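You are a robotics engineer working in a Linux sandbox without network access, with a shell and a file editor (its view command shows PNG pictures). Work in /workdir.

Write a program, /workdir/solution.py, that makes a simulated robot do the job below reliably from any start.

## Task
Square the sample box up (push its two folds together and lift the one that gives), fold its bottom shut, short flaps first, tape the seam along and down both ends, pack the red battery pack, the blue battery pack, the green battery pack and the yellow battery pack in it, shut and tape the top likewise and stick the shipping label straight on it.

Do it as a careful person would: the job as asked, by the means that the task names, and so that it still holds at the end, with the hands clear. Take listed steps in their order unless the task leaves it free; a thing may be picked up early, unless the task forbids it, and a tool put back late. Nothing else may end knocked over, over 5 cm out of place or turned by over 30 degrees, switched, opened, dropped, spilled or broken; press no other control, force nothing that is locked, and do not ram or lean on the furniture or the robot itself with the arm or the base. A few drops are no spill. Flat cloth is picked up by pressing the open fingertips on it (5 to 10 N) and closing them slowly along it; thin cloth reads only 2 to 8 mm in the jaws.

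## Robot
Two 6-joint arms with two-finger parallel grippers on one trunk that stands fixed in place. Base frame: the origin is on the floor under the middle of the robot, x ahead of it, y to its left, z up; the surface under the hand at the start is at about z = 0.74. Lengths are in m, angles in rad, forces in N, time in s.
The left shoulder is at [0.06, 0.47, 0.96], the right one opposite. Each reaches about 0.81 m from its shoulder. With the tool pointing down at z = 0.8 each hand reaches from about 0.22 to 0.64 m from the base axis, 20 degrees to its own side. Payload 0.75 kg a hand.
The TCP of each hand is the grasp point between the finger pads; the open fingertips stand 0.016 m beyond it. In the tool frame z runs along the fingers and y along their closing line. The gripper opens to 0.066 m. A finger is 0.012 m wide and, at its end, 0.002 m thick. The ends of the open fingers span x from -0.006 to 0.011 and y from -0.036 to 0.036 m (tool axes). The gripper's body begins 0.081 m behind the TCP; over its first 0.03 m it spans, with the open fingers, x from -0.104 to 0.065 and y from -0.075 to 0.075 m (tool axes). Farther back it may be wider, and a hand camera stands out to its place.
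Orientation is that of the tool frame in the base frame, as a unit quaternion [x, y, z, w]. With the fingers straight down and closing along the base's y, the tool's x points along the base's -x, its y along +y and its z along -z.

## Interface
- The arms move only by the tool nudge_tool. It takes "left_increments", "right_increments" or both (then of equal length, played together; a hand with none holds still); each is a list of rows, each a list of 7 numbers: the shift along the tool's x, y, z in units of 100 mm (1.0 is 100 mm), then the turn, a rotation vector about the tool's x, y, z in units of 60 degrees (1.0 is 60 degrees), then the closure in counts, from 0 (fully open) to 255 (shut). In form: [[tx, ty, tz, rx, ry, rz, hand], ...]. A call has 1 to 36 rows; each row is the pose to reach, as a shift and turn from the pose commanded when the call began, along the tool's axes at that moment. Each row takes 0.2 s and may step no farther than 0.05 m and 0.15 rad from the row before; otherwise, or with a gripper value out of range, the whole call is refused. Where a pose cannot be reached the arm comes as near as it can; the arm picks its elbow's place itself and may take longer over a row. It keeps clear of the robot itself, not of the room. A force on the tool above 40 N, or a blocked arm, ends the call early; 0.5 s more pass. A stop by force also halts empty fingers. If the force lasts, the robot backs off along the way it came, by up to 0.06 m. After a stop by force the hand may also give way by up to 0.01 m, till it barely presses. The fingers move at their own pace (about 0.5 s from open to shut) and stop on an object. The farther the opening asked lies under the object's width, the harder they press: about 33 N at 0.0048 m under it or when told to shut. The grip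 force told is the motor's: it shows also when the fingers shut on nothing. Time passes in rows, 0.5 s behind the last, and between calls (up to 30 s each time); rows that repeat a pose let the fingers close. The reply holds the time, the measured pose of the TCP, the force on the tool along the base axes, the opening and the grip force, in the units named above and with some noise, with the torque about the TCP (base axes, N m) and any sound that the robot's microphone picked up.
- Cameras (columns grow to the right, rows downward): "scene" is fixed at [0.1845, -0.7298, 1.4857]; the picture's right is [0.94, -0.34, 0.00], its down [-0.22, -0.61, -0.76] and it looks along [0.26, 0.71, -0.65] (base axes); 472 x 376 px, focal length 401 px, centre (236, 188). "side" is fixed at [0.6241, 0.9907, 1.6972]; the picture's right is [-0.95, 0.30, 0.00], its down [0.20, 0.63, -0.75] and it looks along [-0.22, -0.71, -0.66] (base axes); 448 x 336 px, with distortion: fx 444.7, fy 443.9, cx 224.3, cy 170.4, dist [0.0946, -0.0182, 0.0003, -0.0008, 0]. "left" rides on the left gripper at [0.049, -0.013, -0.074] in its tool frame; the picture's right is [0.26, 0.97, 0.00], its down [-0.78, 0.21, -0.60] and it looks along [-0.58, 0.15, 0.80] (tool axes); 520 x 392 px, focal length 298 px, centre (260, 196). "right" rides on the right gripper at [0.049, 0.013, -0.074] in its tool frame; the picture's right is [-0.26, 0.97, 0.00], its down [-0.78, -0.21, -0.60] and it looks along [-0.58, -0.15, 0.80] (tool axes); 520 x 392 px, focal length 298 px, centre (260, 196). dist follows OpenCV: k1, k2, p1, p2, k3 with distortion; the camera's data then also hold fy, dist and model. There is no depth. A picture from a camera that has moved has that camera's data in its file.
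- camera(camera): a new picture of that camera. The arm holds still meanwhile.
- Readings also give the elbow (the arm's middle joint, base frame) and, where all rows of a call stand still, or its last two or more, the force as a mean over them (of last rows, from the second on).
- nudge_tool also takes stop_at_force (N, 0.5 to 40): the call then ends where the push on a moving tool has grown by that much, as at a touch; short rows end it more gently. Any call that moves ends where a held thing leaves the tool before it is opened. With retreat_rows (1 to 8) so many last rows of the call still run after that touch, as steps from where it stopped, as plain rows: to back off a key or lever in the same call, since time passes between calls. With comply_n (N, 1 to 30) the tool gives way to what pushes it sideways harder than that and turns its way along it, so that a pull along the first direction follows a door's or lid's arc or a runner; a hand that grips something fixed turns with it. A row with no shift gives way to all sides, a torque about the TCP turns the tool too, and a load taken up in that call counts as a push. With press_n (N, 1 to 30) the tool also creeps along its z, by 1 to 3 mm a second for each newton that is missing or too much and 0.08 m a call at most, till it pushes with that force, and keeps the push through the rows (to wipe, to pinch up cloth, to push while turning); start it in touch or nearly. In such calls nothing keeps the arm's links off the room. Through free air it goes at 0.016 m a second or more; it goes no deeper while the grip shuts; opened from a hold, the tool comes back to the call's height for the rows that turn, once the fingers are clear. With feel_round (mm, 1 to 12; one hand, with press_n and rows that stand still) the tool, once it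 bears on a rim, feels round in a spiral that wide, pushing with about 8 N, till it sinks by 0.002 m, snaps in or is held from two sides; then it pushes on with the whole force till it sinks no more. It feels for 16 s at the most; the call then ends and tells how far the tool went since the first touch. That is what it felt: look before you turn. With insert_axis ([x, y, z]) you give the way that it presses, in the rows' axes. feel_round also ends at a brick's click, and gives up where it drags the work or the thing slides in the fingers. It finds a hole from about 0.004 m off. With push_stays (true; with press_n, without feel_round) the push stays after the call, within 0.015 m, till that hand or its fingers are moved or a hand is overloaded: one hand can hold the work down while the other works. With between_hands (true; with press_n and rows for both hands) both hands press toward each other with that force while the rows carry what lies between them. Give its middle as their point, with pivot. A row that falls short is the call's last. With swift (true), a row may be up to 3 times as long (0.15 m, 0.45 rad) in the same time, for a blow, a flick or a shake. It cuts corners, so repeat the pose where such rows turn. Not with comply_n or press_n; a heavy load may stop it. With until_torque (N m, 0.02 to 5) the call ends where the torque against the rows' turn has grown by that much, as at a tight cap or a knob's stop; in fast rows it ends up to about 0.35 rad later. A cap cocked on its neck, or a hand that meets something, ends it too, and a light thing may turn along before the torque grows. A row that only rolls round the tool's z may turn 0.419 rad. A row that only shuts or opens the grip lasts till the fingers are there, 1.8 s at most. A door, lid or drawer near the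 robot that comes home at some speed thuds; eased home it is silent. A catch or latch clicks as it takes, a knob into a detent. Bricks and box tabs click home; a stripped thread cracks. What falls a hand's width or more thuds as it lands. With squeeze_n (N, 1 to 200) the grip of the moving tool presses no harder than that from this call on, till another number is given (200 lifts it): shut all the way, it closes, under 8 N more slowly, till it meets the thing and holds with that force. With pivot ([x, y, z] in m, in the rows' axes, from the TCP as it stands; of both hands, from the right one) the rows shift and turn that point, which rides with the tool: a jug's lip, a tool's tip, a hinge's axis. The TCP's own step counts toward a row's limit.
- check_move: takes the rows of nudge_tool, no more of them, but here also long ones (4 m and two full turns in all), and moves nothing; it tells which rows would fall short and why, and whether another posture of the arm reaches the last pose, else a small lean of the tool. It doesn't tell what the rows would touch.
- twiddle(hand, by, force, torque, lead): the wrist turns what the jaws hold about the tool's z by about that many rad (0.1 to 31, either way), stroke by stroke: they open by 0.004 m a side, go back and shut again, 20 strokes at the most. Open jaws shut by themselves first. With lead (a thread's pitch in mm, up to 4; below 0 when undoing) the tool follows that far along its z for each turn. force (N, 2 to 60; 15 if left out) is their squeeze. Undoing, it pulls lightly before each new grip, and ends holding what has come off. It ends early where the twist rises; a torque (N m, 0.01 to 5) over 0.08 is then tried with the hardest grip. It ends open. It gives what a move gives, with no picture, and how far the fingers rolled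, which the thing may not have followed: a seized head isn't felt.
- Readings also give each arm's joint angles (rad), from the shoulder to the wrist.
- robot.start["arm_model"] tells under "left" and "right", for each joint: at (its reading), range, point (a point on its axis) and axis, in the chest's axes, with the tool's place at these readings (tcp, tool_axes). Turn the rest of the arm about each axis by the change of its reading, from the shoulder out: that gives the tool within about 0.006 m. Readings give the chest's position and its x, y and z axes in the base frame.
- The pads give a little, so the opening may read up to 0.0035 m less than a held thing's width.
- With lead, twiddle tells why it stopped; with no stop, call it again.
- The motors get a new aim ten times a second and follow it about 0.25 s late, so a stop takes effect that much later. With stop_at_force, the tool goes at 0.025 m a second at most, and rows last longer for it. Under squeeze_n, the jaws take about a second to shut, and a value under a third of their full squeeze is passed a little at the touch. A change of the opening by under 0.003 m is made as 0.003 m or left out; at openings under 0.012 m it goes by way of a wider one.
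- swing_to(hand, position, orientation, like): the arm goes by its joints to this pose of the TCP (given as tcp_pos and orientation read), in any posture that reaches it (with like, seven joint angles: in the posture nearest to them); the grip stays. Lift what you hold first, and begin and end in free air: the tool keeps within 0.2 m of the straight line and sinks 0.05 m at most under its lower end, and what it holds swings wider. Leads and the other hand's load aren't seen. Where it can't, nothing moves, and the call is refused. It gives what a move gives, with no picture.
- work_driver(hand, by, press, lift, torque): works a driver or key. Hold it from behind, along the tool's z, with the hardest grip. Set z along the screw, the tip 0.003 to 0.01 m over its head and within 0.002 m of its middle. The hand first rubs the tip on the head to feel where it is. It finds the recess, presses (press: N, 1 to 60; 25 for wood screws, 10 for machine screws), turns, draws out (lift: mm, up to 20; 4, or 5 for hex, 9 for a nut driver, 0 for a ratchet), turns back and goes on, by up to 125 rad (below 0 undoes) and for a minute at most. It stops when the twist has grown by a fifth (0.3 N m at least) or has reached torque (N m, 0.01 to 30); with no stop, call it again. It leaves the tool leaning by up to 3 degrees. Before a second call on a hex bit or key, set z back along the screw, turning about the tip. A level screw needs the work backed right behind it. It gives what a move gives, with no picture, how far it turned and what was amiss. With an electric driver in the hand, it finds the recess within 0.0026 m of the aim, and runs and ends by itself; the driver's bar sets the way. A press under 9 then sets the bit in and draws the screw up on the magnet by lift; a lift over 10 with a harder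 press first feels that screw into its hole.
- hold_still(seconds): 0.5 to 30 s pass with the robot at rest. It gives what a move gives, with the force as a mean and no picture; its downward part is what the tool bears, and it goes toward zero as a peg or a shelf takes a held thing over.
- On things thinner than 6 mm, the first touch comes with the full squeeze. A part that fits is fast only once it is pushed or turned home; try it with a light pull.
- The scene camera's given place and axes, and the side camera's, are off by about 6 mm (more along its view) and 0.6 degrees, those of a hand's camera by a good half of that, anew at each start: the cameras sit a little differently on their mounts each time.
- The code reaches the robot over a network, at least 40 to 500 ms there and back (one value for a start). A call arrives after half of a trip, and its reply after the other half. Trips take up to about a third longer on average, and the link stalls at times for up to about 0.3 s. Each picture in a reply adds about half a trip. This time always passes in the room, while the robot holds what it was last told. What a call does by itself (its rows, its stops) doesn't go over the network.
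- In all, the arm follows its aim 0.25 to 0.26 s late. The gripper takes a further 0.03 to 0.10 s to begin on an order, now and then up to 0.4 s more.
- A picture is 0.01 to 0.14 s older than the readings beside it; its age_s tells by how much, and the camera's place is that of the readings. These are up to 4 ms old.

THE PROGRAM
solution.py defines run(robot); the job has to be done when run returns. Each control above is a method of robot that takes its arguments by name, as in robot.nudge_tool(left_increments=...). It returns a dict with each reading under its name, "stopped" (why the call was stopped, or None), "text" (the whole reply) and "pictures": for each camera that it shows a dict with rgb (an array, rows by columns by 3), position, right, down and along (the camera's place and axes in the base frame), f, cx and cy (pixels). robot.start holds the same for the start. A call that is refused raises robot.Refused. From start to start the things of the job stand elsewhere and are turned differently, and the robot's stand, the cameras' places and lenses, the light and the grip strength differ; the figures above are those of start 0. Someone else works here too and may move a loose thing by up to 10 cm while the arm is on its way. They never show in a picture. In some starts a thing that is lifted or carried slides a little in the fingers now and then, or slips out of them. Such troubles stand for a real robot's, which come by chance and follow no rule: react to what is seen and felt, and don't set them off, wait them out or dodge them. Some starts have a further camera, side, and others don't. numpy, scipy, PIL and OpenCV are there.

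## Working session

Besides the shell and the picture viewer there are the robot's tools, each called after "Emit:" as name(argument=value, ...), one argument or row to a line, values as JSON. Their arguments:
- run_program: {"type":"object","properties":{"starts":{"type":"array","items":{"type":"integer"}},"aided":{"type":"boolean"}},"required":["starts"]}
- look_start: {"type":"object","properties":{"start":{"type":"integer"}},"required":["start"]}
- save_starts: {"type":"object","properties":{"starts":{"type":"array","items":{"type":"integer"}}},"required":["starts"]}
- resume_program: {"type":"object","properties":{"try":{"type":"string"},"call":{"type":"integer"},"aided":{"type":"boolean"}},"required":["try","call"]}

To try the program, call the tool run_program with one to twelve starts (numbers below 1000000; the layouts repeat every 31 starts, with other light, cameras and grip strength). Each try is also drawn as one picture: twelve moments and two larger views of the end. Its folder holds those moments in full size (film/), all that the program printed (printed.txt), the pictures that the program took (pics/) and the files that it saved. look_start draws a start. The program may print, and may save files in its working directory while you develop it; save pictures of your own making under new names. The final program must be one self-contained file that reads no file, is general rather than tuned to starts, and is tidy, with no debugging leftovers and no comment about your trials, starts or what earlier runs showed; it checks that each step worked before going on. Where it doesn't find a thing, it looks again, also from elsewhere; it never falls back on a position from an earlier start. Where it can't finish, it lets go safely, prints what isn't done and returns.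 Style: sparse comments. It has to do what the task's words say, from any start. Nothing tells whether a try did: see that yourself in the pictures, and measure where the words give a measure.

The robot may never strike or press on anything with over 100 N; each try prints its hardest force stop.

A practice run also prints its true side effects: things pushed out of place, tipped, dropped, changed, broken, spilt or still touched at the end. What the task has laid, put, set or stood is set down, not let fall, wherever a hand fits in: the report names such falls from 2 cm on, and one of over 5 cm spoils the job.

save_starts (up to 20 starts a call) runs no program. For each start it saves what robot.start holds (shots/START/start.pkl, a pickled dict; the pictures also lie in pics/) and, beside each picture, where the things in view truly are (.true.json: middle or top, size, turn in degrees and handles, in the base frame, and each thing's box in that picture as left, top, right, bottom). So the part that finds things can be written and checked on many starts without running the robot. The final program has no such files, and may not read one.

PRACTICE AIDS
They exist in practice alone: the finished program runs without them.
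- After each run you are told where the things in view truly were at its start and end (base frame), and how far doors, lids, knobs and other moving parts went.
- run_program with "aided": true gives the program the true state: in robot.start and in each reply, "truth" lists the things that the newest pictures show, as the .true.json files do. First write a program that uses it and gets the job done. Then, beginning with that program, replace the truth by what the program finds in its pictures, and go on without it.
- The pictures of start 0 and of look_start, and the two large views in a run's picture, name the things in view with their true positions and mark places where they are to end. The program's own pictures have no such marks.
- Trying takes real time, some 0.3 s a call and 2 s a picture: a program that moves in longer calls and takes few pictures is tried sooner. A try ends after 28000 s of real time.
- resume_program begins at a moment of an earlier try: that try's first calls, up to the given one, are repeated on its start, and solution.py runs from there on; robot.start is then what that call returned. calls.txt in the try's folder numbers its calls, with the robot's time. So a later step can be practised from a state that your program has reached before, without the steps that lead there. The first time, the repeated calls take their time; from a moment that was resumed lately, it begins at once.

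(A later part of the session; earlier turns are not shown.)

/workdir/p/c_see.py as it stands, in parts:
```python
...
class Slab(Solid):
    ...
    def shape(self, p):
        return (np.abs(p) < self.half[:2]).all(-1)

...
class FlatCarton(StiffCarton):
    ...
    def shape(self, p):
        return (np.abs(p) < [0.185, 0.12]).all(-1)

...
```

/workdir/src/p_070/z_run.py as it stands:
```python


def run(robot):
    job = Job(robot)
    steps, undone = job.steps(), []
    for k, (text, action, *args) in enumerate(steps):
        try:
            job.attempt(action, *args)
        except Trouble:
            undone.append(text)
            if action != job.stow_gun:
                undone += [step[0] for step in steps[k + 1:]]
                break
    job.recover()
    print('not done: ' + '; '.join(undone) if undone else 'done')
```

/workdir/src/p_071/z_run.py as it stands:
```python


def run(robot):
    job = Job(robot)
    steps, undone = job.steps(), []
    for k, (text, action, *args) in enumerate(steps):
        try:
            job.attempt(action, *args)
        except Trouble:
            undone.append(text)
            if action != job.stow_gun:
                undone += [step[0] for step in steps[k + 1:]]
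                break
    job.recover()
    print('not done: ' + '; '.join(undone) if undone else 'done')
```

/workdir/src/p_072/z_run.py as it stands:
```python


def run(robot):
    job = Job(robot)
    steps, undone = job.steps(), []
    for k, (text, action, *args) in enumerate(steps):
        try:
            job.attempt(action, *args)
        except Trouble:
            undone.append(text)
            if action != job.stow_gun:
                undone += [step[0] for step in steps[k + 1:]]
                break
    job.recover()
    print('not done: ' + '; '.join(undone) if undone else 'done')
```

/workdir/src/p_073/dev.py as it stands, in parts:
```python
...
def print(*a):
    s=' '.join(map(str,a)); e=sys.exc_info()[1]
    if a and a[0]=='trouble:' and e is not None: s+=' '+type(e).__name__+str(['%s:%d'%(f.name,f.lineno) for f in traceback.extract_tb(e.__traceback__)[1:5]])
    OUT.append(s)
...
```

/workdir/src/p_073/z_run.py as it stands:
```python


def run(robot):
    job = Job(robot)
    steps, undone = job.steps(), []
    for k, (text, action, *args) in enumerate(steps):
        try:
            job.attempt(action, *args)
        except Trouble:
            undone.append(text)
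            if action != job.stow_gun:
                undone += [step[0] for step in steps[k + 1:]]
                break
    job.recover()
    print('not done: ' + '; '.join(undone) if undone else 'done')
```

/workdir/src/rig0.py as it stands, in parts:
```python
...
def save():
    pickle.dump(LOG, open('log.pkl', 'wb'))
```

```bash
cd /workdir && sed -n 135,160p p/c_see.py && grep -n "shade(.*'white'\|'white'" p/*.py && grep -n "def taped" -A62 p/*.py | cut -d- -f3- | head -130
```

```text
def ground_map(height, step, low=(0.15, -0.85), high=(0.8, 0.6)):
    x, y = np.meshgrid(np.arange(low[0], high[0], step), np.arange(low[1], high[1], step), indexing='ij')
    return np.stack([x, y, np.full_like(x, height)], -1)


def shade(rgb, name):
    r, g, b = np.moveaxis(np.log(cv2.GaussianBlur(rgb.astype(np.float32), (0, 0), 0.8) + 6), -1, 0)
    rg, gb = r - g, g - b
    brown = (rg > 0.12) & (rg < 0.5) & (gb > 0.12) & (gb < 0.66) & (r > 3.7)
    if name == 'card':
        return brown * np.clip((r - np.median(r[brown]) if brown.any() else 0) * 1.5 + 0.5, 0, 1)
    return {'red': (rg > 0.58) & (gb < np.maximum(0.3, 0.42 * rg)), 'blue': (rg < -0.22) & (gb < -0.24), 'brown': brown,
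            'green': (rg < -0.22) & (gb > 0.15), 'yellow': (gb > 0.85) & (rg < 0.42) & (gb > 2.6 * rg),
            'white': (np.abs(rg - 0.03) < 0.12) & (np.abs(gb - 0.06) < 0.14) & (g > 4.95)}[name]


def shaded(views, name, points):
    """Whether the points have the shade, wherever the views show them."""
    found = [sample(shade(v.rgb, name).astype(np.float32), v.project(points))[v.shows(points)] for v in views]
    return np.concatenate([[], *found])


def top_view(views, name, height, step):
    """How much of a shade the views show at each place of a level plane, and whether any of them shows it."""
    grid = ground_map(height, step)
    total, count = np.zeros((2, *grid.shape[:2]), np.float32)
p/c_see.py:148:            'white': (np.abs(rg - 0.03) < 0.12) & (np.abs(gb - 0.06) < 0.14) & (g > 4.95)}[name]
p/c_see.py:293:        super().__init__('white', (0.114, 0.076, 0.0005), height)
p/c_see.py:298:        white = shaded(views, 'white', apply(self.place(x), around[(np.abs(around) > self.half + 0.007).any(1)]))
p/e_job.py:1096:    def taped(self, h, end, way):
        """Whether the strip, deeper in colour than the card, lies down this end and, clear of glare, on the seam beyond."""
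        top, _, b = self.rim()
        corner = top + end * HALF_LENGTH + Z * Carton.BOARD / 2
        view = self.rig.look(h, corner, way, 0.24)
        tone = np.log(cv2.GaussianBlur(view.rgb, (0, 0), 1) + np.float32(6))

        def depth(line, *offsets):
            points = np.vstack([line + b * y for y in offsets])
            values = sample(tone[..., 0] - tone[..., 2], view.project(points))[view.shows(points)]
            return np.median(values) if len(values) > 4 else np.nan

        def covered(along, near, far):
            line = corner - np.outer(np.linspace(near, far, 9), along)
            card = depth(line, -0.06, -0.045, 0.045, 0.06)
            return [not depth(line, y, y * 1.6) < card + 0.15 for y in (-0.007, 0.007)]

        return all(covered(end, 0.1, 0.16) + covered(end, 0.16, 0.21)) and any(covered(Z, 0.014, 0.028))

    # ------------------------------------------------------------ label

    def label_paths(self):
        """Ways to take the label and to lay it on the box. If the box is near, steeply or, if it lies loose, by a corner."""
        L, loose, options = self.bench.place('label'), self.label_goal is not None, []
        middle = flat(*self.at('box'), self.rim()[0][2] + Carton.BOARD / 2) @ pose(0.02 * X)
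        pitches, spins = ((65, 55, 45, 35), [0]) if L[2, 0] < 0.3 else ((50, 40, 30, 20), [1, -1])
        yaws = (0, 12, 24) + (40, 50, 60) * (loose and spins == [0])
        for h, k, pitch, yaw, spin in product(HANDS, (1, -1), pitches, yaws, spins):
            way = turn(Z, rad(SIDE[h] * yaw * (1 if spin else -1))) @ X
            top = middle @ pose(np.clip(0.015 * SIDE[h] - middle[1, 3], -0.03, 0.03) * Y)
            depth = 0.013 if spin else np.interp(pitch, [35, 58], [0.009, 0.017]) + 0.005 * (yaw > 30)
            edge, inward = (0.038 * SIDE[h] * Y - 0.057 * X, way) if yaw > 30 else (-0.057 * X, X)

            def held(d, z, pitch):
                return tip(edge + (depth + d) * inward + z * Z, lean(way, pitch), k * Z)

            if not spin:
                A = L @ held(0, 0, pitch)
                draw = [up(shift(A, -(0.036 + depth) * A[:3, 2]), 0.04), shift(A, -(0.016 + depth) * A[:3, 2]), A]
                draw += [L @ held(-d, z + t * (65 - pitch) / 1000, pitch + t * (63 - pitch))
                         for d, z, t in ((0.015, 0.01, 0.15), (0.04, 0.03, 0.5), (0.08, 0.05, 0.85), (0.12, 0.11, 1))]
            else:  # by its upper end, and turned round
                A = L @ FLIP @ held(0, 0, pitch)
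                draw = [shift(A, -0.06 * A[:3, 2] - 0.015 * X), shift(A, -0.03 * A[:3, 2]), A]
                draw += [shift(A, z * Z - d * X) @ pose([0, 0, 0], turn(Z, spin * np.pi * t))
                         for d, z, t in ((0.005, 0.03, 0), (0.05, 0.09, 0), (0.1, 0.115, 0.5), (0.14, 0.115, 1))]
            lay = [top @ held(d, z, 63) for d, z in ((0.017, 0.1), (0.017, 0.063), (0.009, 0.043), (0.003, 0.02), (0, 0.007))]
            away = [top @ held(-depth - d, *rest) for d, *rest in ((0.002, 0.008, 60), (0.009, 0.018, 54), (0.015, 0.06, 50))]
            room = min((outside(block, apply(T, Arm.BODY[:, :3])) - Arm.BODY[:, 3]).min()
                       for T in draw for block in self.rig.blocks['box'])
            cost = (65 - pitch) / (4 if len(yaws) > 3 else 15) + yaw / 12 + 200 * max(0, 0.018 - room)
            options.append((h, draw + lay + away, cost, top))
        return options

    def stick_label(self):
        """A label that has left the fingers early is taken again, or rubbed down if it lies on the box."""
        if self.label_goal is not None and self.find_label():
            self.rub_label(*self.over_label(self.bench.place('label'), HANDS))
        else:
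            self.lay_label()
        if not self.find_label():
            raise Trouble('the label is not on the box')
        if abs(wrap(self.at('label')[2] - self.at('box')[2], np.pi / 2)) > rad(10):
```

```bash
cd /workdir && cat runs/075_start331/printed.txt | head -60; echo ------; cat runs/075_start324/printed.txt | head -60; ls p; cat mkf.sh
```

```text
trouble: the right hand cannot reach [0.52 0.02 0.97]
trouble: a pose was out of reach
trouble: stopped in row 9 (left hand): the held thing left the tool; the commanded pose is now the measured one
done
------
trouble: the label is not to be seen
trouble: stopped in row 6 (right hand): the held thing left the tool; the commanded pose is now the measured one
trouble: the label is not on the box
trouble: the label is not on the box
done
a_kin.py
b_rig.py
c_see.py
d_cal.py
dense.py
dev.py
e_job.py
x1.py
x2.py
z_run.py
#!/bin/sh
cd /workdir/p; cat [a-h]_*.py z_run.py > ../solution.py; python3 -m py_compile ../solution.py
```

```bash
cd /workdir && sed -n 286,306p p/c_see.py; sed -n 985,1095p p/e_job.py; sed -n 1157,1260p p/e_job.py
```

```text
class Label(Slab):
    """The label on its feeder, with its near end overhanging."""
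    twist, enough, play = rad(50), 0.68, 0.014

    def __init__(self, height=0.075):
        super().__init__('white', (0.114, 0.076, 0.0005), height)

    def likeness(self, views, x):
        """A larger sheet is white beyond its edges, too."""
        around = dots(self.half + 0.008, 0.008)
        white = shaded(views, 'white', apply(self.place(x), around[(np.abs(around) > self.half + 0.007).any(1)]))
        return super().likeness(views, x) * np.interp(white.sum() / (len(white) + 1), [0.25, 0.45], [1, 0])

    def bulk(self, x):
        return self.blocks(x) + [(flat(*x[:3]) @ pose([0.026, 0, 0.0375]), (0.059, 0.06, 0.0375))]


class LeaningLabel(Label):
    """The label tipped over the near edge of its feeder. Further parameter: its slope."""
        rig.follow({h: shift(rig.aim(h), 0.085 * Z - 0.03 * rig.aim(h)[:3, 2])})

    def stow_gun(self):
        for _ in range(4):
            self.find_gun()
            if (self.gun_off(self.gun_home) < [0.03, rad(20)]).all():
                return
            self.slide_gun(self.gun_home)
        raise Trouble('the tape gun is not back in its place')

    def sealed(self):
        _, a, b = self.rim()
        return self.taped('left', -a, lean(a, 38)) and self.taped('right', a, lean(b - 0.6 * a, 58))

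    def shut_box(self):
        model = StiffCarton('upright', np.degrees(self.bench.model['box'].other_end))
        return model, np.r_[self.bench.at['box'][:5], [np.pi / 2] * 4]

    def gapes(self):
        """Whether the standing box can still be taken by a long flap."""
        return self.berth is not None and self.flaps()[:2].max() < 70

    def tape(self):
        if self.gapes() or not self.sealed():
            for _ in range(2):
                if self.gapes() and (gap(flat(*self.at('box')), flat(*self.berth)) > [0.022, 0.09]).any():
                    self.slide_box(self.berth)
                whole = self.lay_strip()
                self.find_box()
                if whole:
                    break
            if not self.sealed():
                raise Trouble('the tape does not hold the seam and both ends')
        self.berth = None
        self.bench.note('box', *self.shut_box())

    def lay_strip(self):
        """Up the far end, along the seam and down the near end while the left hand holds the flaps. False if it tore."""
        rig, h, radius, force = self.rig, 'right', 0.012, 6
        top, a, b = self.rim()
        top, W = top + Z * Carton.BOARD / 2, HALF_LENGTH + radius

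        def roll(d, z, pitch, along=0.0, down=0.0):
            R = turn(b, rad(pitch)) @ np.column_stack([a, Z, -b])
            return pose(top + a * d + Z * z - R @ Gun.ROLLER, R) @ inv(self.gun), a * along - Z * down

        def run(*stations, step=0.004, rest=0, pressing=None):
            rig.follow({h: [roll(*station) for station in stations]}, step=step, swing=0.06, rest=rest)
            if pressing is None:
                rig.settle(h, tries=2, near=0.0015)
            else:
                rig.steer(h, pressing)

        def near(z, off=0.0):
            """As flat as the robot's platform allows, lest the gun turn in the fingers."""
            return -W - off, z, np.interp(top[2] + z, [0.785, 0.85], [40, 21])

        def astride(z):
            return tip(top - a * 0.015 + Z * z, lean(a, 40), b, [-0.003, 0, 0.016])

        def beside(k, y, z):
            return tip(top + b * y + Z * z, lean(-b, 40), k * a)

        rig.park('left')
        self.take_gun()
        start = shift(roll(0.13, 0.06, 60)[0], -b * 0.15)
        postures = [q for q in rig.arm[h].postures(start) if q[4] > 0]
        if not postures:
            raise Trouble('the seam is out of reach')
        rig.go(h, postures[0], step=0.025)
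        if not self.measure_gun(0):
            raise Trouble('the tape gun has slid in the fingers')
        for checked in (False, True):
            rig.enter('left', [[astride(0.07), astride(0)]], OPEN, skip=['box'])
            if checked or self.confirm_box(['left']):
                break
        rig.settle('left', near=0.002)
        self.expected = [self.shut_box()]
        rig.follow({'left': [astride(0.045), (astride(0.015), -6 * Z)]}, step=0.008)
        rig.steer('left', Z)
        rig.follow({'left': [(astride(0), -10 * Z), (astride(0), -15 * Z)]}, step=0.006)
        run((0.14, 0.055, 68), (W + 0.01, 0.025, 74), step=0.02)
        if not self.measure_gun(0.007):
            raise Trouble('the tape gun has slid in the fingers')
        run((W + 0.008, -0.01, 79), (W + 0.007, -0.048, 85), step=0.008)
        run((W, -0.048, 85), (W, -0.048, 85, -force), rest=2, pressing=a)
        snaps = rig.snaps
        for z, pitch in ((-0.031, 84), (-0.016, 81)):
            run((W, z, pitch, -force, -1), step=0.003, pressing=a)
        run((W, radius - 0.002, 75, -force, -1), (W - 0.017, radius, 75, -1, force), step=0.003, rest=1, pressing=Z)
        for d in (0.085, 0.055):
            run((d, radius, 75, -1, force), step=0.005, pressing=Z)
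        rig.follow({'left': [astride(0.005), shift(astride(0.04), -a * 0.02)]}, step=0.01)
        k, q, _ = rig.choose('left', [[beside(k, 0.09, 0.04), beside(k, 0.056, 0)] for k in (1, -1)], skip=['box', h])
        k = (1, -1)[k]
        rig.sweep('left', q, grip=OPEN)
        rig.follow({'left': beside(k, 0.056, 0.02)})
        rig.settle('left', tries=1, near=0.002)
        rig.follow({'left': [beside(k, 0.056, 0.002), (beside(k, 0.056, 0.002), -12 * Z)]}, step=0.006)
        for d, pitch in ((0.02, 70), (-0.02, 63), (-0.055, 55), (-0.08, 46), (-0.102, 38)):
            run((d, radius, pitch, -1, force), step=0.006, pressing=Z)
        run((0.004 - W, radius, 33, -1, force), (-W - 0.003, radius - 0.004, 30), near(-0.006, 0.003), step=0.003)
        run(near(-0.006), (*near(-0.006), force), rest=1, pressing=a)
        for z in (-0.026, max(-0.053, 0.787 - top[2])):
            run((*near(z), force, 1), pressing=a)
        whole = rig.snaps == snaps
        rig.follow({h: [roll(*near(z)), roll(*near(z + 0.005, 0.008)), roll(-W - 0.012, 0.085, 35)]}, step=0.01)
        rig.follow({'left': [beside(k, 0.056, 0.01), beside(k, 0.17, 0.1)]})
        self.return_gun()
        return whole

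            raise Trouble('the label is not on the box')
        if abs(wrap(self.at('label')[2] - self.at('box')[2], np.pi / 2)) > rad(10):
            print('the label is not straight')

    def find_label(self):
        """Tells whether it is on the box."""
        x = self.bench.at['label']
        guesses = [(self.bench.model['label'], x)]
        if self.label_goal is not None:
            guesses += [(Label(), self.label_home), (LeaningLabel(self.label_home), np.r_[self.label_home, 1]),
                        (Label(self.label_goal[2, 3] - TABLE), np.r_[plan(self.label_goal), 0])]
        self.bench.find('label', *guesses, hands=[self.nearer(x[:3] * [1, 1, 0])])
        return np.hypot(*(self.at('label') - self.at('box'))[:2]) < 0.11

    def take_label(self):
        """Gives the hand, and its ways to lay the label and to leave it."""
        rig, bench = self.rig, self.bench
        for _ in range(3):
            self.find_label()
            option, q = self.easiest(self.label_paths(), ['label', 'feeder'])
            if not option:
                raise Trouble('the label is out of reach')
            if self.approach('label', option, q):
                break
        else:
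            raise Trouble('the label is not where it was seen')
        h, path, _, goal = option
        rig.jaws(h, 150)
        for share in (0.25, 0.45, 0.7, 1):
            rig.follow({h: blend(path[1], path[2], share)}, step=0.004)
            rig.settle(h, tries=2, near=0.0025)
        rig.jaws(h, SHUT)
        if self.label_goal is None:
            self.label_home, rig.blocks['feeder'] = bench.at['label'], rig.blocks['label'][1:]
        self.label_goal = goal
        rig.follow({h: path[3:8]}, step=0.008)
        bench.note('label', Label(goal[2, 3] - TABLE), np.r_[plan(goal), 0])
        rig.settle(h)
        return h, path[8:12], path[12:]

    def lay_label(self):
        rig, (h, lay, away) = self.rig, self.take_label()
        rig.follow({h: lay}, step=0.005)
        rig.settle(h, tries=1)
        other, dab = self.over_label(self.label_goal, [OTHER[h]])
        self.press_label(other, dab, 0.04, 0)
        self.press_label(other, dab, 0.004, 0, stay=True)
        rig.jaws(h, 215)
        rig.follow({h: away}, step=0.005)
        rig.follow({other: [dab(0.004, 0, 0), dab(0.004, 0, 0.012), dab(0.035, 0, 0.02)]})
        rig.park(h)
        self.rub_label(other, dab)

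    def over_label(self, L, hands):
        """Brings shut fingers over the label at L; gives the hand, and its pose for a place on the label."""
        def dab(h, k, slant, d, y, z):
            return L @ tip([d, y, z], lean(-SIDE[h] * Y, slant), k * X)

        options = [(way[0], [dab(*way, 0.035, 0, 0.06)] + [dab(*way, *p, 0) for p in RUBBED], way[2] / 30, way)
                   for way in product(hands, (1, -1), (15, 30, 45))]
        option, q = self.easiest(options, ['box', 'label'])
        if not option:
            raise Trouble('the label is out of reach')
        self.rig.go(option[0], q, SHUT)
        return option[0], partial(dab, *option[3])

    def press_label(self, h, dab, d, y, stay=False):
        self.rig.follow({h: [dab(d, y, 0.012), dab(d, y, 0), (dab(d, y, 0), -7 * Z)]}, step=0.008, rest=1)
        if not stay:
            self.rig.follow({h: [dab(d, y, 0), dab(d, y, 0.012)]})

    def rub_label(self, h, dab):
        for d, y in RUBBED:
            self.press_label(h, dab, d, y)
        self.rig.follow({h: dab(0.035, 0, 0.07)})
        self.rig.park(h)

    def steps(self):
        def closing(end):
            return [('fold the short %s flaps' % end, self.fold_short_flaps),
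                    *[('turn the box for taping', self.slide_box, TAPE_STATION)] * (end == 'bottom'),
                    ('fold the long %s flaps' % end, self.fold_long_flaps), ('tape the ' + end, self.tape),
                    ('put the tape gun back', self.stow_gun)]

        return [('find the things', self.bench.survey), ('clear the place for the box', self.tidy, self.in_the_way),
                ('bring the box to its place', self.bring_box), ('fetch the far packs', self.tidy, self.far_off),
                ('square the box up', self.square), ('stand the box bottom up', self.stand_up), *closing('bottom'),
                ('turn the box over', self.turn_over), ('place the box for packing', lambda: self.slide_box(self.station())),
                ('spread the top flaps', self.spread_long_flaps),
                *[('pack the %s battery pack' % name, self.pack, name) for name in PACKS], *closing('top'),
                ('stick the label on', self.stick_label)]
```

```bash
cd /workdir && ls runs/075_start324/pics | grep -E "^(99[0-9]|106[0-9]|108[0-9])" | head -40; python - <<'E'
from PIL import Image
import glob
fs=[f for n in ('991','994','1068','1083') for f in glob.glob(f'runs/075_start324/pics/{n}_left.png')]
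print(fs)
W=Image.new('RGB',(1040,784))
for i,f in enumerate(fs): W.paste(Image.open(f),((i%2)*520,(i//2)*392))
W.save('v/w324.png')
E
```

```text
1061_right.json
1061_right.png
1064_right.json
1064_right.png
1068_left.json
1068_left.png
1080_right.json
1080_right.png
1083_left.json
1083_left.png
1086_left.json
1086_left.png
991_left.json
991_left.png
994_left.json
994_left.png
999_left.json
999_left.png
['runs/075_start324/pics/991_left.png', 'runs/075_start324/pics/994_left.png', 'runs/075_start324/pics/1068_left.png', 'runs/075_start324/pics/1083_left.png']
```

View /workdir/v/w324.png

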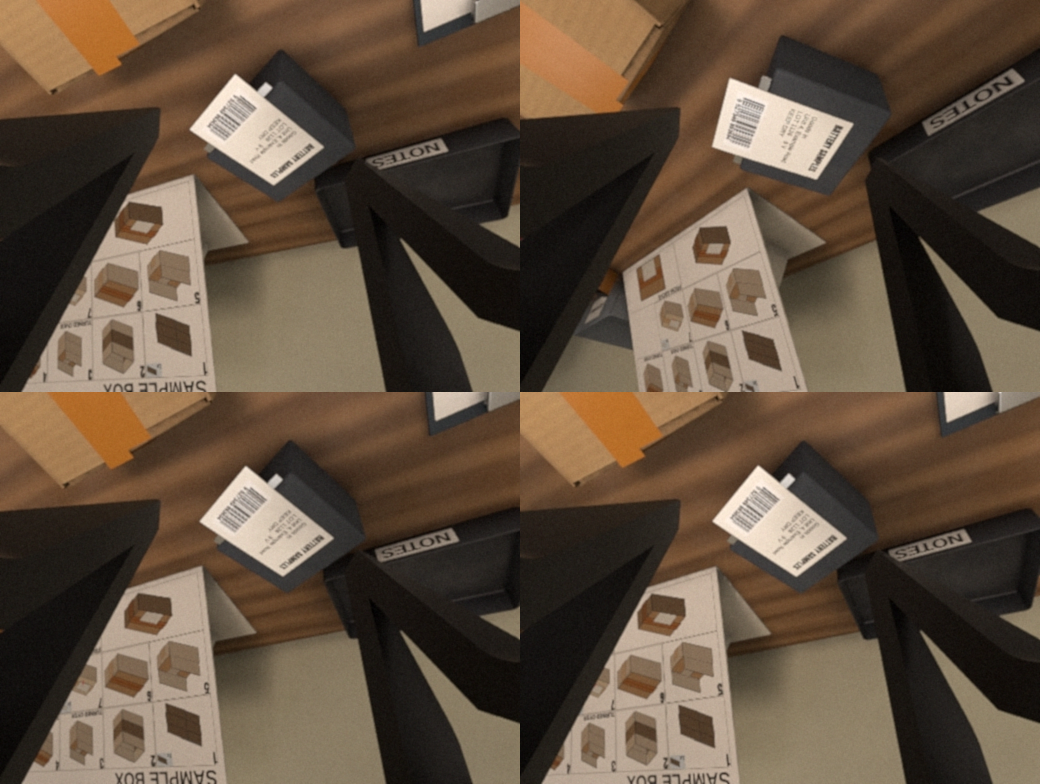

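```bash
cd /workdir && cat > t93.py <<'E'
import numpy as np, cv2, glob, json, sys
from PIL import Image
for n,poly in (('991',[(236,80),(322,155),(275,181),(195,128)]),('994',[(213,84),(326,112),(299,174),(196,147)])):
    rgb=np.array(Image.open(f'runs/075_start324/pics/{n}_left.png').convert('RGB'))
    m=np.zeros(rgb.shape[:2],np.uint8); cv2.fillPoly(m,[np.array(poly)],1)
    r,g,b=np.moveaxis(np.log(cv2.GaussianBlur(rgb.astype(np.float32),(0,0),0.8)+6),-1,0)
    k=(m>0)&(g>4.95)
    rg,gb=(r-g)[k],(g-b)[k]
    print(n,'rg',np.percentile(rg,[5,50,95]).round(3),'gb',np.percentile(gb,[5,50,95]).round(3),'pass',((abs(rg-.03)<.12)&(abs(gb-.06)<.14)).mean().round(2),'bright',k.sum()/(m>0).sum())
E
python t93.py; sed -n 215,285p p/c_see.py; sed -n 304,330p p/c_see.py; cat rp.py | head -60
```

```text
991 rg [0.055 0.076 0.087] gb [0.048 0.092 0.103] pass 1.0 bright 0.9621199534806446
994 rg [0.048 0.075 0.084] gb [0.041 0.086 0.1  ] pass 1.0 bright 0.9380813180972628
                    rows.append(np.stack([points, ways, ways * 0 + a, ways * 0 + b]))
            cls.rims[key] = np.concatenate(rows, 1)
        return cls.rims[key]

    @staticmethod
    def placed(T, edges):
        """Edges are given by points, their directions and the normals of the two faces that meet there."""
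        return edges @ T[:3, :3].T + np.outer([1, 0, 0, 0], T[:3, 3])[:, None]

    def outline(self, x):
        return np.concatenate([self.placed(T, self.rim(half)) for T, half in self.blocks(x)], 1)

    def lines(self, x):
        return self.outline(x)[:2]

    def visible(self, x, points, view):
        eye = view.place[:3, 3]
        facing = (self.outline(x)[2:] * (eye - points)).sum(-1) > 0
        return (facing[0] != facing[1]) & ~hidden(points, eye, self.blocks(x))

    def bulk(self, x):
        return self.blocks(x)

    def likeness(self, views, x):
        """Whether the top of the first block shows enough of the shade."""
        if self.shade in (None, 'card'):
            return 1.0
        T, half = self.blocks(x)[0]
        shown = shaded(views, self.shade, apply(T, (dots((0.9, 0.9), 0.25) + Z * np.sign(T[2, 2] + 0.5)) * half))
        return min(1.0, shown.sum() / max(len(shown), 20) / 0.45)

    def refine(self, views, x):
        x, share = search(views, self, x, 0.012, 0.065)
        return x, share * self.likeness(views, x)

    def fit(self, views, x, span):
        """The parameters, and a score up to 1."""
        if span < 0.02:
            return self.refine(views, x)
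        guesses = spots(views, self, x, span) if self.shade else [search(views, self, x, 0.12, min(4 * span, 1))[0]]
        return max((self.refine(views, guess) for guess in guesses), key=lambda fit: fit[1])


class Slab(Solid):
    """A level block of one shade whose top is at the given height."""
    twist = np.pi / 2

    def __init__(self, shade, size, height):
        self.shade, self.half, self.height = shade, np.array(size) / 2, height
        self.radius = np.linalg.norm(self.half)

    def shape(self, p):
        return (np.abs(p) < self.half[:2]).all(-1)

    def place(self, x):
        return flat(*x[:3], TABLE + self.height - self.half[2] + x[3])

    def blocks(self, x):
        return [(self.place(x), self.half)]


class Pack(Slab):
    THICK = 0.02

    def __init__(self, colour, height=THICK):
        super().__init__(colour, (0.108, 0.051, self.THICK), height)


class PackOnEdge(Slab):
    def __init__(self, colour):
        super().__init__(colour, (0.108, Pack.THICK, 0.051), 0.051)

class LeaningLabel(Label):
    """The label tipped over the near edge of its feeder. Further parameter: its slope."""
    spread = np.array([0.01, 0.01, 0.1, 0.01, 0.15])
    bulk = Solid.bulk

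    def __init__(self, on_feeder):
        super().__init__()
        self.edge = flat(*on_feeder[:3], TABLE + self.height) @ pose(-0.033 * X)

    def place(self, x):
        return super().place(x) @ pose([0, 0, 0], turn(Y, -x[4]))

    def fit(self, views, x, span):
        guesses = [(self.edge @ pose([0, 0, 0], turn(Y, -slope)) @ pose(-d * X), slope)
                   for slope, d in product(rad([30, 42, 54, 66, 78]), (0.005, 0.015, 0.025))]
        fits = [self.refine(views, np.r_[plan(T), T[2, 3] - self.edge[2, 3], slope]) for T, slope in guesses]
        return max(((x, score * (x[4] > 0.35)) for x, score in fits), key=lambda fit: fit[1])


class Carton(Solid):
    """The box on its side, on its end or upright. Further parameters: the skew, and the angles of the flaps at one
    end, inward from straight: the long ones at +y and -y, the short ones at +x and -x."""
    LONG, WIDE, BOARD, FLAP = 0.11, 0.075, 0.0036, 0.075
    RIM, LOW_RIM = 0.0455, 0.0418
    spread = np.array([0.01, 0.01, 0.1, 0.001, 0.03, 0.1, 0.1, 0.1, 0.1])
    enough, glimpse = 0.3, 0.22
# offline replay of the survey of a final-build run:  job=replay('072_start313')
src=open('dry.py').read().split("for S in map(int")[0]
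exec(open('off.py').read()); _survey=Bench.survey; _find=Bench.find
exec(src.replace("exec(open('off.py').read()); ",""))
import json
def pic(f):
    p=json.load(open(f.replace('.png','.json'))); p['rgb']=cv2.imread(f)[...,::-1].copy(); return p
def pics(run): return sorted([f for f in glob.glob('runs/%s/pics/*.png'%run) if '/000_' not in f],key=lambda f:int(f.split('/')[-1].split('_')[0]))
def view_of(rig,f,near=None):
    h=f.split('_')[-1][:-4]; arm=rig.arm[h]; p=pic(f); Q=arm.ik(camera_pose(p)@inv(rig.lens[h]))
    q=arm.nearest(Q,near if near is not None else np.array([0.7,0.3,1.5,0,1,0.3])); v=View(p,arm.tool(q)@arm.eye); v.free*=arm.free; return h,q,v
def replay(run):
    if os.path.exists('/tmp/%s.pkl'%run): return U(open('/tmp/%s.pkl'%run,'rb')).load()
    b=Bot(); b.start=pickle.load(open('shots/%s/start.pkl'%run.split('start')[1],'rb')); job=Job(b); rig=job.rig
    def scan(self):
        F=pics(run)[:22]; out=[]
        for f,q0 in zip(F,SURVEY['left']+SURVEY['right']):
            h,q,v=view_of(rig,f,np.array(q0)); out.append((h,q,v))
        return out
    Bench.scan=scan; _survey(job.bench)
    for h in HANDS: rig.park(h)
    rig.robot=None; rig.last={}; pickle.dump(job,open('/tmp/%s.pkl'%run,'wb')); return job
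NOTE=[]
if __name__=='__main__' and len(sys.argv)>1 and sys.argv[0]=='rp.py':
    job=replay(sys.argv[1])
    for n,x in job.bench.at.items(): print(n,(x*[1000,1000,57.3,1000,*[57.3]*(len(x)-4)]).round()[:4])
    for h in HANDS: print(h,np.degrees(job.rig.arm[h].offsets).round(1),(job.rig.arm[h].mount[:3,3]*1000).round())
    cv2.imwrite('v/bare%s.png'%sys.argv[1][-3:],np.clip(job.bench.bare*6000,0,255).astype(np.uint8))
```

```bash
cd /workdir && grep -n "def find" -A48 p/d_cal.py | head -150
```

```text
(no output)
```

```bash
cd /workdir && grep -n "def find" p/*.py; awk '$1+0>=984 && $1+0<=1135' runs/075_start324/calls.txt | cut -c1-150 | head -170
```

```text
p/dev.py:64:def find(self,name,*guesses,hands=HANDS):
p/e_job.py:89:    def find(self, name, *guesses, hands=HANDS):
p/e_job.py:192:    def find_pack(self, name):
p/e_job.py:503:    def find_box(self):
p/e_job.py:857:    def find_gun(self):
p/e_job.py:1161:    def find_label(self):
984 1999.3 s nudge_tool
985 1999.3 s camera
986 2006.4 s nudge_tool
987 2007.6 s nudge_tool
988 2007.7 s camera
989 2011.7 s nudge_tool
990 2012.9 s nudge_tool
991 2012.9 s camera
992 2015.0 s nudge_tool
993 2016.1 s nudge_tool
994 2016.2 s camera
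995 2020.2 s nudge_tool
996 2021.4 s nudge_tool
997 2021.5 s camera
998 2024.9 s nudge_tool
999 2026.1 s nudge_tool
1000 2026.2 s camera
1001 2028.4 s nudge_tool
1002 2036.3 s nudge_tool
1003 2037.5 s nudge_tool
1004 2037.6 s camera
1005 2040.1 s nudge_tool
1006 2042.3 s nudge_tool
1007 2045.1 s nudge_tool
1008 2046.5 s nudge_tool
1009 2047.3 s nudge_tool
1010 2048.0 s nudge_tool
1011 2050.9 s nudge_tool
1012 2052.1 s nudge_tool
1013 2052.1 s camera
1014 2056.1 s nudge_tool
1015 2057.2 s nudge_tool
1016 2057.3 s camera
1017 2060.4 s nudge_tool
1018 2061.6 s nudge_tool
1019 2061.6 s camera
1020 2063.4 s nudge_tool
1021 2064.6 s nudge_tool
1022 2064.7 s camera
1023 2068.2 s nudge_tool
1024 2072.0 s nudge_tool
1025 2075.8 s nudge_tool
1026 2076.9 s nudge_tool
1027 2077.0 s camera
1028 2079.2 s nudge_tool
1029 2080.4 s nudge_tool
1030 2080.4 s camera
1031 2083.1 s nudge_tool
1032 2084.2 s nudge_tool
1033 2084.3 s camera
1034 2086.5 s nudge_tool
1035 2087.7 s nudge_tool
1036 2087.8 s camera
1037 2091.4 s nudge_tool
1038 2092.6 s nudge_tool
1039 2092.7 s camera
1040 2095.5 s nudge_tool
1041 2096.7 s nudge_tool
1042 2096.7 s camera
1043 2103.6 s nudge_tool
1044 2104.8 s nudge_tool
1045 2104.8 s camera
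1046 2106.6 s nudge_tool
1047 2107.8 s nudge_tool
1048 2107.9 s camera
1049 2111.0 s nudge_tool
1050 2112.2 s nudge_tool
1051 2112.2 s camera
1052 2117.3 s nudge_tool
1053 2118.5 s nudge_tool
1054 2118.5 s camera
1055 2120.9 s nudge_tool
1056 2122.1 s nudge_tool
1057 2122.2 s camera
1058 2125.6 s nudge_tool
1059 2129.6 s nudge_tool
1060 2130.8 s nudge_tool
1061 2130.9 s camera
1062 2134.3 s nudge_tool
1063 2135.5 s nudge_tool
1064 2135.5 s camera
1065 2140.6 s nudge_tool
1066 2141.8 s nudge_tool
1067 2141.9 s camera
1068 2146.8 s nudge_tool
1069 2147.9 s nudge_tool
1070 2148.0 s camera
1071 2153.6 s nudge_tool
1072 2154.7 s nudge_tool
1073 2154.8 s camera
1074 2160.3 s nudge_tool
1075 2161.5 s nudge_tool
1076 2161.6 s camera
1077 2168.6 s nudge_tool
1078 2169.8 s nudge_tool
1079 2169.9 s camera
1080 2173.9 s nudge_tool
1081 2175.1 s nudge_tool
1082 2175.2 s camera
1083 2177.2 s nudge_tool
1084 2178.4 s nudge_tool
1085 2178.4 s camera
1086 2182.5 s nudge_tool
1087 2183.7 s nudge_tool
1088 2183.7 s camera
1089 2187.2 s nudge_tool
1090 2188.3 s nudge_tool
1091 2188.4 s camera
1092 2190.6 s nudge_tool
1093 2196.3 s nudge_tool
1094 2200.7 s nudge_tool
1095 2201.5 s nudge_tool
1096 2202.3 s nudge_tool
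1097 2203.8 s nudge_tool
1098 2204.6 s nudge_tool
1099 2205.4 s nudge_tool
1100 2206.2 s nudge_tool
1101 2207.3 s nudge_tool
1102 2207.4 s camera
1103 2208.7 s nudge_tool
1104 2209.6 s nudge_tool
1105 2210.6 s nudge_tool
1106 2211.6 s nudge_tool
1107 2212.3 s nudge_tool
1108 2213.3 s nudge_tool
1109 2214.7 s nudge_tool
1110 2216.9 s nudge_tool
1111 2219.1 s nudge_tool
1112 2221.1 s nudge_tool
1113 2222.5 s nudge_tool
1114 2227.3 s nudge_tool
1115 2228.1 s swing_to
1116 2228.9 s nudge_tool
1117 2229.6 s nudge_tool
1118 2232.5 s nudge_tool
1119 2233.7 s nudge_tool
1120 2233.8 s camera
1121 2237.8 s nudge_tool
1122 2239.0 s nudge_tool
1123 2239.0 s camera
1124 2242.4 s nudge_tool
1125 2243.6 s nudge_tool
1126 2243.7 s camera
1127 2247.4 s nudge_tool
1128 2248.6 s nudge_tool
1129 2248.7 s camera
1130 2251.9 s nudge_tool
1131 2253.0 s nudge_tool
1132 2253.1 s camera
1133 2259.5 s nudge_tool
1134 2263.6 s nudge_tool
1135 2264.3 s nudge_tool
```

```bash
cd /workdir && F=$(grep -l "class Bench" p/[a-h]_*.py); echo $F; n=$(grep -n "    def find(" $F | cut -d: -f1); sed -n "$((n-45)),$((n+60))p" $F; ls runs/075_start324; ls shots/324 shots/324/pics
```

```text
p/e_job.py

    def scan(self):
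        rig, shots = self.rig, []
        for h in HANDS:
            rig.park(h)
        for h in HANDS:
            for q in np.array(SURVEY[h]):
                if rig.room(h, q)[0] > 0:
                    rig.go(h, q)
                    view, q = rig.shoot(h)
                    shots.append((h, q, view))
            rig.park(h)
        return shots

    def survey(self):
        rig, shots = self.rig, self.scan()
        calibrate(rig.arm, shots)
        views = [view for *_, view in shots]
        things = {'box': (FlatCarton(), np.r_[FLAT_STATION, FlatCarton.REST]), 'gun': (Gun(), [0.45, -0.55, 0, 0]),
                  'label': (Label(), [0.6, 0.1, 0, 0]), **{name: (Pack(name), [0.45, 0.1, 0, 0]) for name in PACKS}}
        fits = {name: model.fit(views, np.array(x, float), 0.45) for name, (model, x) in things.items()}
        heights = [snap(views, things[name][0], x, np.r_[0.01, 0.01, 0.1, 0.02, [0.002] * (len(x) - 4)],
                        (10, 7, 5, 3, 2, 2))[0][[0, 1, 3]] for name, (x, _) in fits.items()]
        self.level(np.array(heights), views)
        for name, (x, _) in fits.items():
            self.note(name, things[name][0], things[name][0].refine(views, x * (np.arange(len(x)) != 3))[0])
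        grid, wood, seen = top_view(views, 'brown', TABLE, 0.005)
        bare = (wood > 0.6) & seen
        for name in ('box',) + PACKS:
            bare |= outside(rig.blocks[name][0], grid) < 0.012
        self.bare = cv2.distanceTransform(cv2.morphologyEx(bare.astype(np.uint8), cv2.MORPH_CLOSE, np.ones((3, 3))),
                                          cv2.DIST_L2, 5) * 0.005
        rig.floor = 0.79

    def level(self, heights, views):
        """Corrects the calibration so that the things lie on a level table at its height."""
        A = np.c_[np.ones(len(heights)), heights[:, 0] - 0.45, heights[:, 1]]
        z, sx, sy = least_squares(lambda p: np.r_[(A @ p - heights[:, 2]) / 0.001, p / [0.02, 0.015, 0.015]],
                                  np.zeros(3), loss='soft_l1').x
        M = inv(up(about(np.array([0.45, 0, TABLE]), turn([sy, -sx, 0], 1)), z))
        for arm in self.rig.arm.values():
            arm.mount = M @ arm.mount
        for view in views:
            view.place = M @ view.place

    def find(self, name, *guesses, hands=HANDS):
        """Looks at a thing, from new places if need be; guesses are (model, parameters). Tells which one holds."""
        guesses = [(model, x * (np.arange(len(x)) != 3)) for model, x in guesses or [(self.model[name], self.at[name])]]
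        self.rig.blocks[name] = [block for model, x in guesses for block in model.bulk(x)]
        aim, glimpsed, enough, stray = guesses[0], [], guesses[0][0].enough, guesses[0][0].stray
        for attempt in range(4):
            views = [view for *_, view in self.scan()] if attempt == 2 else self.watch(*aim, hands, attempt % 3)
            fits = [(*model.fit(views, x, 0.01), k) for k, (model, x) in [*enumerate(guesses), *glimpsed]]
            x, score, k = max(fits, key=lambda fit: fit[1])
            if score < enough + 0.2:
                fits = [(*guesses[i][0].fit(views, guesses[i][1], stray if attempt < 2 else 0.6), i)
                        for i in {0, 1 % len(guesses), k, len(guesses) - 1}]
                x, score, k = max([(x, score + 0.07 * (score > enough), k)] + fits, key=lambda fit: fit[1])
            if score > enough:
                self.note(name, guesses[k][0], x)
                return k
            if score > 0.6 * enough:
                aim = guesses[k][0], x * (np.arange(len(x)) != 3)
                glimpsed = [(k, aim)]
        raise Trouble('the %s is not to be seen' % name)

    def watch(self, model, x, hands, attempt):
        """A view for each of the hands from its side, by the other hand if it cannot get there."""
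        target, far, views = model.place(x)[:3, 3], (0.24 if isinstance(model, Slab) else 0.37) + 0.04 * attempt, []
        for h, k in zip(hands, (1, -1)):
            way = lean([0.55 + k * (0.5 - attempt), -SIDE[h], 0], 35) if len(hands) > 1 or attempt else None
            if hands == [h, h]:
                way = lean([k, (0.6 * attempt - 0.3) * SIDE[h], 0], 16)
                if isinstance(model, Gun):
                    way = lean(k * turn(Z, x[2] + 0.6 * attempt) @ Y, 30)
            try:
                views.append(self.rig.look(h, target, way, far))
            except Trouble:
                self.rig.park(h)
                views.append(self.rig.look(OTHER[h], target, way, far))
        return views

    def unmoved(self, name, h):
        """A last look from just over the thing."""
        view = self.rig.shoot(h)[0]
        model, before = self.model[name], self.at[name]
        x, share = snap([view], model, before, model.spread * 0.3, (12, 8, 5, 3, 3))
        return share * model.likeness([view], x) > model.glimpse and np.hypot(*(x - before)[:2]) < model.play

    def room(self, points, skip=(), blocks=()):
        """How far points on the table are from the things."""
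        blocks = list(blocks) + [block for name in self.model if name not in skip for block in self.rig.blocks[name]]
        return np.min([np.min([outside(block, points + Z * z) for z in (0.01, 0.075)], 0) for block in blocks], 0)

    def bareness(self, points):
        """How far points on the table are from its edges and from the things that are no part of the job."""
        return sample(self.bare, ((points - ground_map(TABLE, 0.005)[0, 0]) / 0.005)[..., 1::-1])

    def crowding(self, name, points):
        return np.maximum(0, 0.015 - np.minimum(self.room(points, [name]), self.bareness(points))).mean()


class Job:
    def __init__(self, robot):
        self.rig = Rig(robot)
        self.bench = Bench(self.rig)
calls.txt
film
film.png
pics
printed.txt
solution.py
shots/324:
pics
start.pkl

shots/324/pics:
000_left.json
000_left.png
000_left.true.json
000_right.json
000_right.png
000_right.true.json
000_scene.json
000_scene.png
000_scene.true.json
000_side.json
000_side.png
000_side.true.json
```

```bash
cd /workdir && python - <<'E'
from PIL import Image, ImageDraw
import glob
fs=sorted([f for f in glob.glob('runs/075_start324/pics/*.png') if int(f.split('/')[-1].split('_')[0])>=975],key=lambda f:int(f.split('/')[-1].split('_')[0]))
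print([f.split('/')[-1][:-4] for f in fs])
fs=fs[:48]
W=Image.new('RGB',(8*240,6*181))
for i,f in enumerate(fs):
    im=Image.open(f).resize((240,181)); ImageDraw.Draw(im).text((2,2),f.split('/')[-1][:-4],fill=(0,255,0)); W.paste(im,((i%8)*240,(i//8)*181))
W.save('v/w324b.png')
E
time python rp.py 075_start324
```

```text
['978_right', '982_left', '985_right', '988_right', '991_left', '994_left', '999_left', '1002_left', '1005_left', '1008_left', '1011_left', '1014_left', '1017_left', '1020_left', '1023_left', '1026_left', '1029_left', '1033_right', '1036_right', '1040_right', '1043_right', '1046_right', '1049_right', '1052_right', '1055_right', '1058_right', '1061_right', '1064_right', '1068_left', '1077_left', '1080_right', '1083_left', '1086_left', '1091_left', '1094_left', '1098_left', '1101_left', '1104_left', '1107_left', '1110_left', '1113_left', '1116_left', '1119_left', '1122_left', '1126_right', '1129_right', '1132_right', '1135_right', '1138_right', '1141_right', '1144_right', '1147_right', '1150_right', '1153_right', '1156_right', '1168_right', '1186_left', '1189_right', '1192_left', '1195_left', '1198_left', '1207_left', '1251_right', '1260_left', '1263_right', '1266_left', '1269_left', '1272_left', '1283_left', '1326_right', '1335_left', '1338_right', '1341_left', '1344_left', '1347_left', '1356_left', '1395_right']
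box [ 495. -266. -102.    1.]
gun [ 490. -534.   10.   -0.]
label [602.  30.  25.   0.]
red [370.   1.  82.  -0.]
blue [301. 136.  60.   0.]
green [475.   8.  -0.  -1.]
yellow [439. 111.  10.   0.]
left [ 0.   0.   0.5 -1.5  1.5 -1.7] [ 1.  4. -1.]
right [ 0.  -0.3  0.4 -0.6  0.9  0.9] [-6.  0.  0.]
real	0m42.653s
user	0m44.681s
sys	0m0.880s
```

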